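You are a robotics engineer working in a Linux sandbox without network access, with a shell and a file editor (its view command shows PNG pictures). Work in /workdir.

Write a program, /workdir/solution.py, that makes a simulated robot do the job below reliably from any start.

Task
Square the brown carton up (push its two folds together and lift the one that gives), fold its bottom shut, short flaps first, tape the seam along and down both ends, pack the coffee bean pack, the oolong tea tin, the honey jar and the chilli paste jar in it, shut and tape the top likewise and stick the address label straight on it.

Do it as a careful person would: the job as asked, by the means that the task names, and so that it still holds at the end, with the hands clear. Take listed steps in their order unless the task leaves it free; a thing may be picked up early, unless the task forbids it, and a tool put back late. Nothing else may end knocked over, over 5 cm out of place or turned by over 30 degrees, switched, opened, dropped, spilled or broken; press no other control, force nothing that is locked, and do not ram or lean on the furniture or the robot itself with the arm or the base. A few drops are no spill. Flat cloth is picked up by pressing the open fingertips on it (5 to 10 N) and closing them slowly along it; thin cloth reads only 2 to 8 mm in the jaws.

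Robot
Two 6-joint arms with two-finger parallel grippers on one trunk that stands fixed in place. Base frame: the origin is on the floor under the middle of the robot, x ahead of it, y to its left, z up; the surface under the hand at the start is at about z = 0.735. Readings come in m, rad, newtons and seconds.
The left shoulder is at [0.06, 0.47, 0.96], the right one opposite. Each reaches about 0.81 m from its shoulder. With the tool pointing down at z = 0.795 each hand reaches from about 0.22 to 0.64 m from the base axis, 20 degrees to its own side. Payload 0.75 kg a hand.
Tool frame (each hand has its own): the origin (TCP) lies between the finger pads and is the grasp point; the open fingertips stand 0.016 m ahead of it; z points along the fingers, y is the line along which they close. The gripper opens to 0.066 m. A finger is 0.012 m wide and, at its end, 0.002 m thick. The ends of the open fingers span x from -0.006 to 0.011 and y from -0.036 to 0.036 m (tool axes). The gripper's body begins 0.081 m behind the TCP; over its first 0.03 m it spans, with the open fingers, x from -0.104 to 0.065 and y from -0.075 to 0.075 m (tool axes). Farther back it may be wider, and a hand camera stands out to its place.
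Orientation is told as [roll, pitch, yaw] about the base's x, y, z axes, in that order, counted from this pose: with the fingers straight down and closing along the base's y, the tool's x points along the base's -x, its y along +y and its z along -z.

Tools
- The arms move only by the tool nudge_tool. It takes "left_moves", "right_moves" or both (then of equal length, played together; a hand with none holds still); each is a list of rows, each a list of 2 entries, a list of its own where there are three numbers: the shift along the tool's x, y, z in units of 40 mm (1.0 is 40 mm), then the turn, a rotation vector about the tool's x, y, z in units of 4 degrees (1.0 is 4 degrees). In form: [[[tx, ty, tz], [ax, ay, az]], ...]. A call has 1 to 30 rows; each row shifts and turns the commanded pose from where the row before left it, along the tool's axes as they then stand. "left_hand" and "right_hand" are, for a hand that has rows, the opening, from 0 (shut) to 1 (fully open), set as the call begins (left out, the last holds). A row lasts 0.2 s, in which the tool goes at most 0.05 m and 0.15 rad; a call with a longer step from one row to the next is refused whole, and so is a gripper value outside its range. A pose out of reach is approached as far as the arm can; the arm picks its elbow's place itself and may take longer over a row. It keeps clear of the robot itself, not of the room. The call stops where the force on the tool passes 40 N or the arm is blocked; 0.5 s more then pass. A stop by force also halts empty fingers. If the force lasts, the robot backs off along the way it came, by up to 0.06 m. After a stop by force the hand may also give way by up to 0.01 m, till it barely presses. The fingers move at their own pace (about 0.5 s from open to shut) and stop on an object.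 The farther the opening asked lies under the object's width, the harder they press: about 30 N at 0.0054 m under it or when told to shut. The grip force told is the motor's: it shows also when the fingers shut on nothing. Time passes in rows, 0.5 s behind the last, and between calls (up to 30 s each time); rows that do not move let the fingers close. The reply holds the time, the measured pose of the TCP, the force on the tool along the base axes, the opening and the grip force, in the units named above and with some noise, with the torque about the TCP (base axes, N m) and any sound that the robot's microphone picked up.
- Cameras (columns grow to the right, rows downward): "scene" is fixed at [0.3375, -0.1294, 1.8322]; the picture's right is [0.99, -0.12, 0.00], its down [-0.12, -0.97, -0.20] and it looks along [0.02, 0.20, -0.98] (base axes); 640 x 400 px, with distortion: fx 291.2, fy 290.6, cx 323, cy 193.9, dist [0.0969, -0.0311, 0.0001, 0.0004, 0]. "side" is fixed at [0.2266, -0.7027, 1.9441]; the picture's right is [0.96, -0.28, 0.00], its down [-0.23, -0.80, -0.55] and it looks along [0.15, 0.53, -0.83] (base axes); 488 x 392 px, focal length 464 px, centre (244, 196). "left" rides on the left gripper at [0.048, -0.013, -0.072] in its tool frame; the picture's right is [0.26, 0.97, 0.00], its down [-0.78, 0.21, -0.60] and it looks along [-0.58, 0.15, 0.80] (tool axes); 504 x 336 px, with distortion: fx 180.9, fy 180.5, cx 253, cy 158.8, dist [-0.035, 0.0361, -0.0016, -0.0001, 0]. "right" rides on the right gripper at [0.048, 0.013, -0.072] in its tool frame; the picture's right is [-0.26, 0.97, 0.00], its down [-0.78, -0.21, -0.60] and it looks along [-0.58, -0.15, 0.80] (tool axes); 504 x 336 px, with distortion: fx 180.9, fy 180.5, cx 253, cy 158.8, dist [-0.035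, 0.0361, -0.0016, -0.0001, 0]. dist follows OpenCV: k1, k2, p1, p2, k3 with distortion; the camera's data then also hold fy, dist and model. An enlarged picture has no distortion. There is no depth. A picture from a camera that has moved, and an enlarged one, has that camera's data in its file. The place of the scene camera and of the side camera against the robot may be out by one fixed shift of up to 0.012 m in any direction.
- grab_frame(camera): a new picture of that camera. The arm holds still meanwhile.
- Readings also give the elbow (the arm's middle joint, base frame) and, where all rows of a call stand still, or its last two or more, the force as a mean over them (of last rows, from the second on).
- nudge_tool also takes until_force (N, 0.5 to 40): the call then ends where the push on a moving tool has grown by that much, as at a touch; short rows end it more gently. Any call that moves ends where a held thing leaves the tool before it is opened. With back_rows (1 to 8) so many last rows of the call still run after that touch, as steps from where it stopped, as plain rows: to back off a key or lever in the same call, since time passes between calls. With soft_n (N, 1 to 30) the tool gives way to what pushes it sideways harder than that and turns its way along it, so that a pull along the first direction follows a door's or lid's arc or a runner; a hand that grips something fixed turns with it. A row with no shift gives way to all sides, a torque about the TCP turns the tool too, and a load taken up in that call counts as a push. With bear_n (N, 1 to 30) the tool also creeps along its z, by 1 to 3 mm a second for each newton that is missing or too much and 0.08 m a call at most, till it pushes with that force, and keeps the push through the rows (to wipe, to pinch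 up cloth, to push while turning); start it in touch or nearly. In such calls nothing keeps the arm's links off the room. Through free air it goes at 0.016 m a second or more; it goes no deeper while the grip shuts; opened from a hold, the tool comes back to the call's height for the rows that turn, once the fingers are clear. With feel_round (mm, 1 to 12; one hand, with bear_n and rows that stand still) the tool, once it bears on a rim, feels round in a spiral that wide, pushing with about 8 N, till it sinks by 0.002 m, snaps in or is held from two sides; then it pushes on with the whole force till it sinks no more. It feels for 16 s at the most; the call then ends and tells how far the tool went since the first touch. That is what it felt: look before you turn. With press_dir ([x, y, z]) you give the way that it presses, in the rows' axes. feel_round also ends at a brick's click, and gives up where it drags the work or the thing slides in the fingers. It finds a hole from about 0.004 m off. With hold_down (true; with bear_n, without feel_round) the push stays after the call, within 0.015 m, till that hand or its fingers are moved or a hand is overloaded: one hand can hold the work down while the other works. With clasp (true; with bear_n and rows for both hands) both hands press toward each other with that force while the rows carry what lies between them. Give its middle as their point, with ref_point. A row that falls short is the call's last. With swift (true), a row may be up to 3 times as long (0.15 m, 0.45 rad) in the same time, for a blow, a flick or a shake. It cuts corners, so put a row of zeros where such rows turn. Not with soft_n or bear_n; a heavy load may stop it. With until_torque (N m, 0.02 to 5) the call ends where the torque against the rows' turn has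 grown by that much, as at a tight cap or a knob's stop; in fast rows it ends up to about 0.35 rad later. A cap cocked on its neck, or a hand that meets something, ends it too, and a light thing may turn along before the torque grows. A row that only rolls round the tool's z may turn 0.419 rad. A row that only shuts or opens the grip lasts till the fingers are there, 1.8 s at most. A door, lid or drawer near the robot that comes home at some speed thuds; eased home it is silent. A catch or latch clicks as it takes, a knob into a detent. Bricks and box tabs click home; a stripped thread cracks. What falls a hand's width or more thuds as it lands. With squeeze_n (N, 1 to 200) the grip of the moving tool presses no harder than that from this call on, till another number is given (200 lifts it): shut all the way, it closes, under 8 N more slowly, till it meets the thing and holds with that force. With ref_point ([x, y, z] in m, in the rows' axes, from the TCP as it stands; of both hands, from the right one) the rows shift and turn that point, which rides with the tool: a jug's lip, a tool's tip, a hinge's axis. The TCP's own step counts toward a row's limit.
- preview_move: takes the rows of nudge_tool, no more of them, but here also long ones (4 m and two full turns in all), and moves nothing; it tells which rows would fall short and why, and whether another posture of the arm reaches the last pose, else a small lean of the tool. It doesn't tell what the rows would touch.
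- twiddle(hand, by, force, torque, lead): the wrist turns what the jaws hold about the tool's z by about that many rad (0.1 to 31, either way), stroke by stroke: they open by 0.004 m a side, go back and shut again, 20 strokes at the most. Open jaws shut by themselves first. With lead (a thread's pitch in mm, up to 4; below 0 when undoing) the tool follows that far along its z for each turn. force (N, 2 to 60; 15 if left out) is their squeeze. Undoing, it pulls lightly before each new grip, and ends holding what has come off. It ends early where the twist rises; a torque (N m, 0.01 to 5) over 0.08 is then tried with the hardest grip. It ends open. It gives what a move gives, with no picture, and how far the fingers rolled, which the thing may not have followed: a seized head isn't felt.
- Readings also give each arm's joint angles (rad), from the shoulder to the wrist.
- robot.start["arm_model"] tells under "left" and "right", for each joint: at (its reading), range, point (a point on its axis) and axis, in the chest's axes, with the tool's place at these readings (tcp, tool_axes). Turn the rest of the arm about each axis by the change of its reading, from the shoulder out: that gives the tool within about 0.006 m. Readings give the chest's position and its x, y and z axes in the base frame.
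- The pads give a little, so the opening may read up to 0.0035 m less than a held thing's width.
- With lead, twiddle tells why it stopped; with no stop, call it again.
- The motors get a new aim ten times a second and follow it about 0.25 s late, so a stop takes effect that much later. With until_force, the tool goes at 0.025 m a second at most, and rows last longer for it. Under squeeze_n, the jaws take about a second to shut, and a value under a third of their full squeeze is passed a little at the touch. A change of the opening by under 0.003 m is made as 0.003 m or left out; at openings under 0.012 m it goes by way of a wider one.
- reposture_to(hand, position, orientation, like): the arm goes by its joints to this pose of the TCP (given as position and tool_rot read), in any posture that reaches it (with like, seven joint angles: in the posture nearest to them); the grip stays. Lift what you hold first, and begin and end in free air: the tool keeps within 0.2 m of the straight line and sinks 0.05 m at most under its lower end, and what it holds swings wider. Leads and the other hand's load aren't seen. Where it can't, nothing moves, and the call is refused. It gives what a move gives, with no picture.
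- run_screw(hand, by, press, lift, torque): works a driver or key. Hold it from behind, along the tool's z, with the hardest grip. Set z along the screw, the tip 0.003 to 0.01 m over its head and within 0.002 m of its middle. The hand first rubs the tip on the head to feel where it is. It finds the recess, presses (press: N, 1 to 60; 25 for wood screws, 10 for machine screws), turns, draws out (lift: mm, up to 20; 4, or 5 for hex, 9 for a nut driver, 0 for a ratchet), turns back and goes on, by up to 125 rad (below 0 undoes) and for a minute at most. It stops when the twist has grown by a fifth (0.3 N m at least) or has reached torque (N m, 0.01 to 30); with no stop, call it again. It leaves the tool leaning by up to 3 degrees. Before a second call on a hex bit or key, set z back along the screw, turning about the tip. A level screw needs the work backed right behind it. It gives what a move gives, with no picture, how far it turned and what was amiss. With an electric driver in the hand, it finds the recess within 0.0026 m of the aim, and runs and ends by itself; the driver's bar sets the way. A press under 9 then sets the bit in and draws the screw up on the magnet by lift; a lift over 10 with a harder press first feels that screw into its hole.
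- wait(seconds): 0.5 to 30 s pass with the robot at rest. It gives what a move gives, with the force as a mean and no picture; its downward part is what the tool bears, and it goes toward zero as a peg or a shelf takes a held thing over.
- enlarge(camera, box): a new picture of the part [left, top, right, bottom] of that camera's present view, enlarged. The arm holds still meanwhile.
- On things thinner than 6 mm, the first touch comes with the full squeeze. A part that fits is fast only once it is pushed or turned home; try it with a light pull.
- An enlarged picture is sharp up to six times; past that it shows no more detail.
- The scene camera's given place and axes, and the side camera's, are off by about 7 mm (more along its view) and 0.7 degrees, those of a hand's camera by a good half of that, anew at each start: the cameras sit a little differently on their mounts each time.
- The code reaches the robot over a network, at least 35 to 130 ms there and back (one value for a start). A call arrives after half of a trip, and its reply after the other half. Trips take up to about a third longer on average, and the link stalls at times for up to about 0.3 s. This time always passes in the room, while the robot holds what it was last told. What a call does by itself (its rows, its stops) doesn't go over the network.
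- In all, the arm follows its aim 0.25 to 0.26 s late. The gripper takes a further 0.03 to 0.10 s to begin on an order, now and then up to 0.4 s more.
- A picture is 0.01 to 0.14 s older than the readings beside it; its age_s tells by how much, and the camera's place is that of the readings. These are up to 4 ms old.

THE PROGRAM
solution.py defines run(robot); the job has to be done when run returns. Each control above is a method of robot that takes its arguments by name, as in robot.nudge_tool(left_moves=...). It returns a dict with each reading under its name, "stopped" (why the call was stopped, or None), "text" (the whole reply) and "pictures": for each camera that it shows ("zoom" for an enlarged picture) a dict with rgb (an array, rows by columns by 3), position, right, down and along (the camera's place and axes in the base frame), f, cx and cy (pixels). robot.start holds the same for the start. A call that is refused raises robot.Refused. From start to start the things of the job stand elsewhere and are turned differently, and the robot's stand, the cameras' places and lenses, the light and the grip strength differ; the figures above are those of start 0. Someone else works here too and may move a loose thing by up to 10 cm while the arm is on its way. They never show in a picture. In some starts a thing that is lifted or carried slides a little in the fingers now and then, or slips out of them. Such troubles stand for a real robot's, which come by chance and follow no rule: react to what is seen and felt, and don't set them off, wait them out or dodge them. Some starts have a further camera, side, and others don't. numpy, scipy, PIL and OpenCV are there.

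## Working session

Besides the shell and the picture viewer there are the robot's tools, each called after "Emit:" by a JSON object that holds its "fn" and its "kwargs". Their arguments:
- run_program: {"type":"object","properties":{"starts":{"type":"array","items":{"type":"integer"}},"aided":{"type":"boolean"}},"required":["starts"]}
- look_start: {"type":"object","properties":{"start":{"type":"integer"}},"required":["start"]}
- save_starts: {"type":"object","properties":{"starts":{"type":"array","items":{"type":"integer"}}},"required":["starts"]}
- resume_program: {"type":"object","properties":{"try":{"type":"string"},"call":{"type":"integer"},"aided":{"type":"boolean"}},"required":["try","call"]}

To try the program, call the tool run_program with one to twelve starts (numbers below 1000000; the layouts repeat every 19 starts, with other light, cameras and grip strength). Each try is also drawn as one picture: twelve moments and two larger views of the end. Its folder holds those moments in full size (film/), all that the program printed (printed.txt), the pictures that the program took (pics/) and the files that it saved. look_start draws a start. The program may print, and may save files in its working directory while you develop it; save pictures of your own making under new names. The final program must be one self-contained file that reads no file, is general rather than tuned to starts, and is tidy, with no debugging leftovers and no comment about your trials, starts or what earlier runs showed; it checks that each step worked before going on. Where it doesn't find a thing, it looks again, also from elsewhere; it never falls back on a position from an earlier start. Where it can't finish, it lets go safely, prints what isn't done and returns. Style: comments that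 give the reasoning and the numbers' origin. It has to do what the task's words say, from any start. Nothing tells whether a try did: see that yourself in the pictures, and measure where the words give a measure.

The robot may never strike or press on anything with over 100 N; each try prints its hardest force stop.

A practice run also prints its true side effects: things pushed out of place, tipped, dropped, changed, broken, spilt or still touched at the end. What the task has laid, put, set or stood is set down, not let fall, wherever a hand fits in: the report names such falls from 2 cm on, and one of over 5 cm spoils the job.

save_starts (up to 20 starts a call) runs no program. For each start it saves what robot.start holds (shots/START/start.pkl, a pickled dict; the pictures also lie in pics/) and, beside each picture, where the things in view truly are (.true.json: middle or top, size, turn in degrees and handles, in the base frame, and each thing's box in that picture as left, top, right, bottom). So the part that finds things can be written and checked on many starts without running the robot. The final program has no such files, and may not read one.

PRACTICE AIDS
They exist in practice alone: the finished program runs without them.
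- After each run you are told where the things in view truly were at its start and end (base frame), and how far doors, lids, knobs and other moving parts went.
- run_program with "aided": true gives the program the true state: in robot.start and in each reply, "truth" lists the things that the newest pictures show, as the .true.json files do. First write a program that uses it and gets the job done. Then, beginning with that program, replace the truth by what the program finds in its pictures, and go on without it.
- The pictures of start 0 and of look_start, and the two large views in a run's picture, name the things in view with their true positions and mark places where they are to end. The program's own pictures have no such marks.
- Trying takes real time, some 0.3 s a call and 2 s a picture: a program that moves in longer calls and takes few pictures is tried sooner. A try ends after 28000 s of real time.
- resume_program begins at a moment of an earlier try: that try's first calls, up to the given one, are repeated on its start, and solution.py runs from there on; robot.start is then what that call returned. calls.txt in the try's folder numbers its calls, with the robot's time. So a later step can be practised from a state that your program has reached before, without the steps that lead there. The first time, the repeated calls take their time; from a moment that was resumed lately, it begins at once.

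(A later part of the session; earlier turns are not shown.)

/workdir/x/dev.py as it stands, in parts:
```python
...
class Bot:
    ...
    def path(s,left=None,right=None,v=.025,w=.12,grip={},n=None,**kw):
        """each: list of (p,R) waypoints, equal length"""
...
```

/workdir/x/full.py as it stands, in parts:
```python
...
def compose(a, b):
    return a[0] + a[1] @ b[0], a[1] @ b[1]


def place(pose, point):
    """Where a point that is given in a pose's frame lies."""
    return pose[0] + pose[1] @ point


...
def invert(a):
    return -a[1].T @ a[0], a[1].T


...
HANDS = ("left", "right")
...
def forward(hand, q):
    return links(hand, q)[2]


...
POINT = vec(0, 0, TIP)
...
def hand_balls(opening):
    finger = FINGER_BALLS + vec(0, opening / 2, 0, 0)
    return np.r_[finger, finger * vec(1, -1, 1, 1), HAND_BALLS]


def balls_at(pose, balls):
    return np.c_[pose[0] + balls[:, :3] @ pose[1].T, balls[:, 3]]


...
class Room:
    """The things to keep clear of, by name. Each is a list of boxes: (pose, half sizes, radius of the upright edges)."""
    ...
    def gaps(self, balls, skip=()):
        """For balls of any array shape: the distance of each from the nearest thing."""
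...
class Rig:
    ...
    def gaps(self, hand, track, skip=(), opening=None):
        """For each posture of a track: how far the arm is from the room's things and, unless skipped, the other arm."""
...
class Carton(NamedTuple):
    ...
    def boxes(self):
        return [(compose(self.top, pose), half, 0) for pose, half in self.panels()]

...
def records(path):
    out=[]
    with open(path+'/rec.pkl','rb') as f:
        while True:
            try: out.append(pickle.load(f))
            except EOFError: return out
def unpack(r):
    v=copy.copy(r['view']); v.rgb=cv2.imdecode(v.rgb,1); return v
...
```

```bash
cd /workdir && cat > x/k20.py <<'E'
import sys; sys.path.insert(0,'/workdir/x')
from full import *
run=sys.argv[1]; a,b=map(int,sys.argv[2:4])
M=[]
with open(f'runs/{run}/moves.pkl','rb') as f:
    while True:
        try: M.append(pickle.load(f))
        except EOFError: break
print(len(M))
for i,(h,cmd,q,goal,way,F,T,load) in list(enumerate(M))[a:b]:
    p=forward(h,q)[0]; miss=p-forward(h,goal)[0]
    print(i,h[0],np.round(p,3),'miss',np.round(miss*1000).astype(int),'cmd',np.round((p-cmd[0])*1000).astype(int),'F',np.round(F).astype(int))
E
python3 x/k20.py 098_start16 133 153;  python3 x/k20.py 098_start0 -34 -14; python3 - <<'E'
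import sys; sys.path.insert(0,'/workdir/x')
from full import *
ims=[]
for run in('098_start0','098_start16'):
  for r in records('runs/'+run):
    if r['kind']=='note' and r['name'] in('forked','right off','near shut'):
        im=unpack(r).rgb; h,w=im.shape[:2]; ims.append(cv2.resize(im[h//6:-h//6,w//6:-w//6],(500,500*h//w)))
cv2.imwrite('v/m.png',np.vstack([np.hstack(ims[:3]),np.hstack([cv2.resize(i,ims[0].shape[1::-1]) for i in ims[3:6]])])[...,::-1])
E
```

```text
165
133 l [0.52  0.226 1.34 ] miss [174 -40 147] cmd [  9  -4 -18] F [ 1  1 -1]
134 l [0.346 0.267 1.194] miss [0 2 1] cmd [ 2 -1 -7] F [ 0  0 -2]
135 l [0.466 0.176 0.949] miss [1 1 3] cmd [0 1 7] F [ 1 -1  2]
136 r [ 0.377 -0.122  0.962] miss [2 2 0] cmd [ 1 -1 -8] F [5 3 0]
137 r [ 0.374 -0.126  0.962] miss [-1 -2  0] cmd [ 0 -2 -7] F [3 2 0]
138 r [ 0.375 -0.123  0.962] miss [0 1 0] cmd [-2 -3  4] F [-4 -2 -1]
139 r [ 0.374 -0.122  0.962] miss [0 2 0] cmd [-2 -2  4] F [-1 -1  0]
140 l [0.471 0.101 0.928] miss [6 3 8] cmd [2 5 7] F [-3  4  5]
141 r [ 0.377 -0.061  0.926] miss [ 4 -2  9] cmd [ 5 -2 19] F [ 0 -6 11]
142 l [0.469 0.099 0.925] miss [4 0 4] cmd [ 7  3 12] F [0 3 6]
143 r [ 0.37  -0.055  0.918] miss [-3  3  1] cmd [ 2  2 17] F [0 1 6]
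144 l [0.467 0.099 0.925] miss [2 0 4] cmd [ 8  3 14] F [2 3 8]
145 r [ 0.372 -0.057  0.918] miss [-1  1  0] cmd [-1  2 -3] F [4 2 3]
146 l [0.465 0.096 0.924] miss [-1 -2  3] cmd [ 6  1 13] F [0 2 7]
147 l [0.458 0.085 0.928] miss [ 2 -4  5] cmd [  0  -2 -13] F [ 2 -3 -1]
148 r [ 0.365 -0.139  0.961] miss [ 0  0 -7] cmd [ 0  2 -7] F [4 2 0]
149 r [ 0.227 -0.07   1.135] miss [-2  2 -3] cmd [-1  1 -4] F [1 4 0]
150 r [0.282 0.067 0.969] miss [-2  0 -6] cmd [-3 -4  4] F [-1 -4  1]
151 r [0.283 0.067 0.974] miss [-1  0 -1] cmd [ -3  -4 -20] F [ 0  0 -2]
152 r [0.372 0.076 0.951] miss [-2  8 18] cmd [-6  5 22] F [-4 -1  7]
259
225 r [ 0.383 -0.125  0.972] miss [2 4 2] cmd [ 0  1 -4] F [3 3 0]
226 r [ 0.381 -0.129  0.972] miss [0 0 1] cmd [ 1  1 -4] F [3 2 0]
227 l [0.477 0.18  0.963] miss [-1  1 -2] cmd [  3  -1 -13] F [ 5 -2 -1]
228 r [ 0.381 -0.129  0.972] miss [0 0 2] cmd [ 0  0 10] F [-1  0  1]
229 l [0.478 0.18  0.965] miss [0 0 0] cmd [  0   1 -13] F [-1  0 -2]
230 r [ 0.38  -0.128  0.972] miss [-1  1  1] cmd [-1  1 11] F [1 0 2]
231 r [ 0.379 -0.129  0.969] miss [-2  0 -2] cmd [-3  1  8] F [-2  0  1]
232 l [0.488 0.113 0.95 ] miss [ 7  8 11] cmd [ 7 10 13] F [-3 11  9]
233 r [ 0.389 -0.068  0.942] miss [ 8 -4 16] cmd [10 -3 29] F [ -2 -14  17]
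234 l [0.489 0.111 0.948] miss [8 7 9] cmd [14 14 21] F [-4 14 14]
235 r [ 0.389 -0.068  0.941] miss [ 9 -4 15] cmd [17 -6 37] F [ -3 -17  22]
236 l [0.489 0.111 0.947] miss [8 7 8] cmd [21 17 28] F [ 0 14 20]
237 r [ 0.389 -0.068  0.94 ] miss [ 9 -4 14] cmd [21 -7 44] F [ -1 -20  26]
238 l [0.489 0.111 0.945] miss [8 6 6] cmd [21 16 25] F [ 4 16 19]
239 l [0.482 0.113 0.939] miss [3 4 7] cmd [ 5  2 -6] F [3 1 3]
240 r [ 0.371 -0.144  0.975] miss [ 0  0 -1] cmd [ 1  3 -2] F [ 4  2 -1]
241 r [ 0.231 -0.076  1.133] miss [ 0  2 -2] cmd [0 3 0] F [0 3 1]
242 r [0.294 0.057 0.97 ] miss [ 1  0 -2] cmd [-1 -3  6] F [-1 -3  1]
243 r [0.293 0.058 0.97 ] miss [ 0  1 -1] cmd [ 1  2 -9] F [ 1  4 -2]
244 r [0.352 0.087 0.951] miss [-32  23  15] cmd [-36  23  20] F [-20  -8  10]
```

View /workdir/v/m.png

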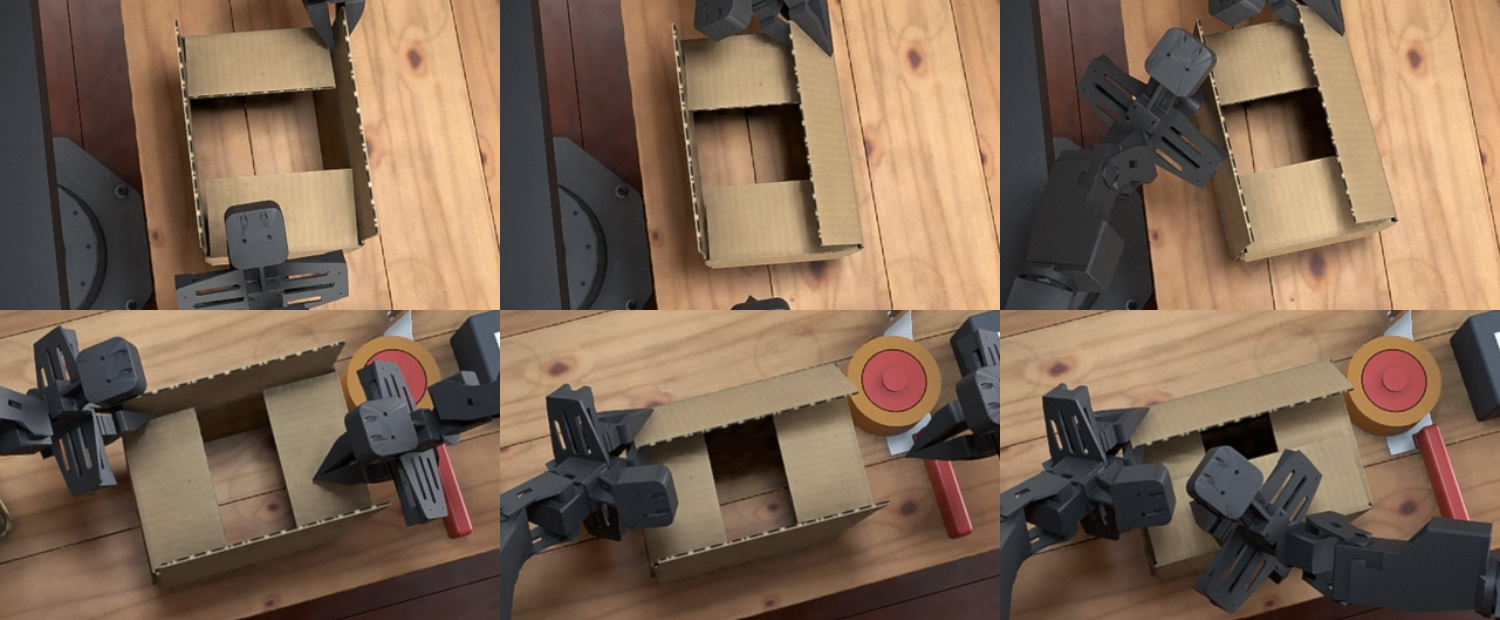

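```bash
cd /workdir && cat > x/k21.py <<'E'
import sys; sys.path.insert(0,'/workdir/x')
from full import *
N=['w+x','w-x','w+y','w-y','u+x','u-x','u+y','u-y','l+x','l-x','l+y','l-y']
for run in sys.argv[2:]:
  for r in records('runs/'+run):
    if r['kind']=='note' and r['name'] in sys.argv[1].split(',') and r['true']:
        c=r['true']; room=Room(); room.things={n:[b] for n,b in zip(N,c.boxes())}
        for h in HANDS:
            t=compose(invert(c.top),r['tools'][h]); B=balls_at(r['tools'][h],hand_balls(r['w'][h]))
            g={n:room.gaps(B,[k for k in N if k!=n]) for n in N}
            print(run,r['name'],h,'tip',np.round(place(t,POINT)*1000),'x',np.round(t[1][:,0],2),'z',np.round(t[1][:,2],2),' '.join(f'{n} {v.min()*1000:.0f} b{v.argmin()}' for n,v in g.items() if v.min()<.006))
E
python3 x/k21.py "forked,near shut" 098_start0 098_start16 097_start7; ls runs/098_start0/pics | tail -12
```

```text
098_start0 forked left tip [78. 78.  9.] x [-0.02  0.7  -0.71] z [ 0.05 -0.71 -0.7 ] u+x -7 b2 u+y -2 b5
098_start0 forked right tip [-29. -68.  10.] x [ 0.03 -0.69 -0.72] z [-0.01  0.72 -0.69] u-y 5 b0
098_start0 near shut left tip [71. 80.  7.] x [ 0.47  0.7  -0.53] z [ 0.45 -0.71 -0.54] w+x 6 b5 u+x -6 b2 u+y 2 b5
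098_start0 near shut right tip [-79.  70.  -2.] x [-0.6  -0.45 -0.66] z [ 0.5   0.43 -0.75] w-x -3 b5 u-x -4 b5 u+y -1 b5
098_start16 forked left tip [78. 77.  6.] x [ 0.    0.7  -0.71] z [-0.   -0.71 -0.7 ] w+x 4 b5 u+x -7 b7 u+y -0 b5
098_start16 forked right tip [-28. -60.  -2.] x [ 0.01 -0.71 -0.71] z [-0.    0.71 -0.71] u-x 1 b13 u-y 5 b0
098_start16 near shut left tip [74. 78.  5.] x [ 0.44  0.71 -0.55] z [ 0.46 -0.7  -0.54] w+x 2 b5 u+x -6 b7 u+y 4 b5
098_start16 near shut right tip [-28.  64.   6.] x [-0.58 -0.47 -0.67] z [ 0.49  0.46 -0.74] u-x 3 b5
097_start7 forked left tip [77. 75.  3.] x [ 0.   -0.7   0.71] z [-0.   -0.71 -0.7 ] w+x 1 b0 u+x -6 b7 u+y -4 b0
097_start7 forked right tip [-29. -62.  -2.] x [-0.01  0.71  0.7 ] z [-0.01  0.7  -0.71] u-x 4 b10 u-y 0 b0
097_start7 near shut left tip [76. 77.  3.] x [-0.47 -0.71  0.53] z [ 0.45 -0.71 -0.54] w+x -0 b0 u+x -6 b2 u+y 1 b0
097_start7 near shut right tip [-25.  63.   7.] x [-0.49 -0.54 -0.68] z [ 0.44  0.51 -0.73] u-x 3 b5
320_zoom.json
320_zoom.png
328_zoom.json
328_zoom.png
331_zoom.json
331_zoom.png
338_zoom.json
338_zoom.png
350_zoom.json
350_zoom.png
353_zoom.json
353_zoom.png
```

```bash
cd /workdir && cat > x/k22.py <<'E'
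import sys; sys.path.insert(0,'/workdir/x')
from full import *
for d in sorted(glob.glob('runs/09*')+glob.glob('runs/1*')):
  if not os.path.exists(d+'/rec.pkl') or d[5:8]<sys.argv[1]: continue
  out=[];last=None
  for r in records(d):
    if r['true'] and r['step'] in('up1','carry1','short1','long1','tape1') and r['kind'] in('note','moved'):
        k=r['name'] if r['kind']=='note' else r['step']
        if k!=last and k in('up1','pinched','air','carry1','twisted','short1','long1','forked','far shut'): out.append(f"{k} {r['true'].skew:.1f}"+(str(np.round(r['true'].upper[2:]).astype(int)) if k in('long1','forked') else ''))
        last=k
  if out: print(d[5:],', '.join(out))
E
python3 x/k22.py 090
```

```text
091_start3 up1 10.9, pinched 1.4, air -0.3, carry1 2.5, short1 0.7, long1 1.8[46 44], forked 2.6[72 92], far shut 2.1
096_start9 up1 59.8
097_start7 up1 14.0, pinched 1.2, air -0.4, carry1 1.0, short1 1.0, long1 2.7[46 45], forked 2.7[73 91], far shut 1.4
098_start0 up1 13.8, pinched 1.7, air 2.6, carry1 5.9, short1 2.7, long1 2.9[44 43], forked 2.8[67 82], far shut 2.0
098_start16 up1 13.7, pinched 1.5, air 0.5, carry1 1.5, short1 1.6, long1 1.7[45 44], forked 2.6[76 96], far shut 2.0
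098_start3 up1 27.9, pinched 34.5, air 31.5
```

```bash
cd /workdir && ls && wc -l src/* x/devtools.py
```

```text
L
S
build.py
dry
e1.py
e2.py
mont.py
pics
runs
shots
solution.py
src
start0
v
x
   190 src/a_math.py
   411 src/b_rig.py
   143 src/c1_view.py
   131 src/c2_cameras.py
   134 src/c3_eyes.py
    68 src/c4_carton.py
    73 src/c5_eyes.py
   753 src/d_steps.py
   253 x/devtools.py
  2156 total
```

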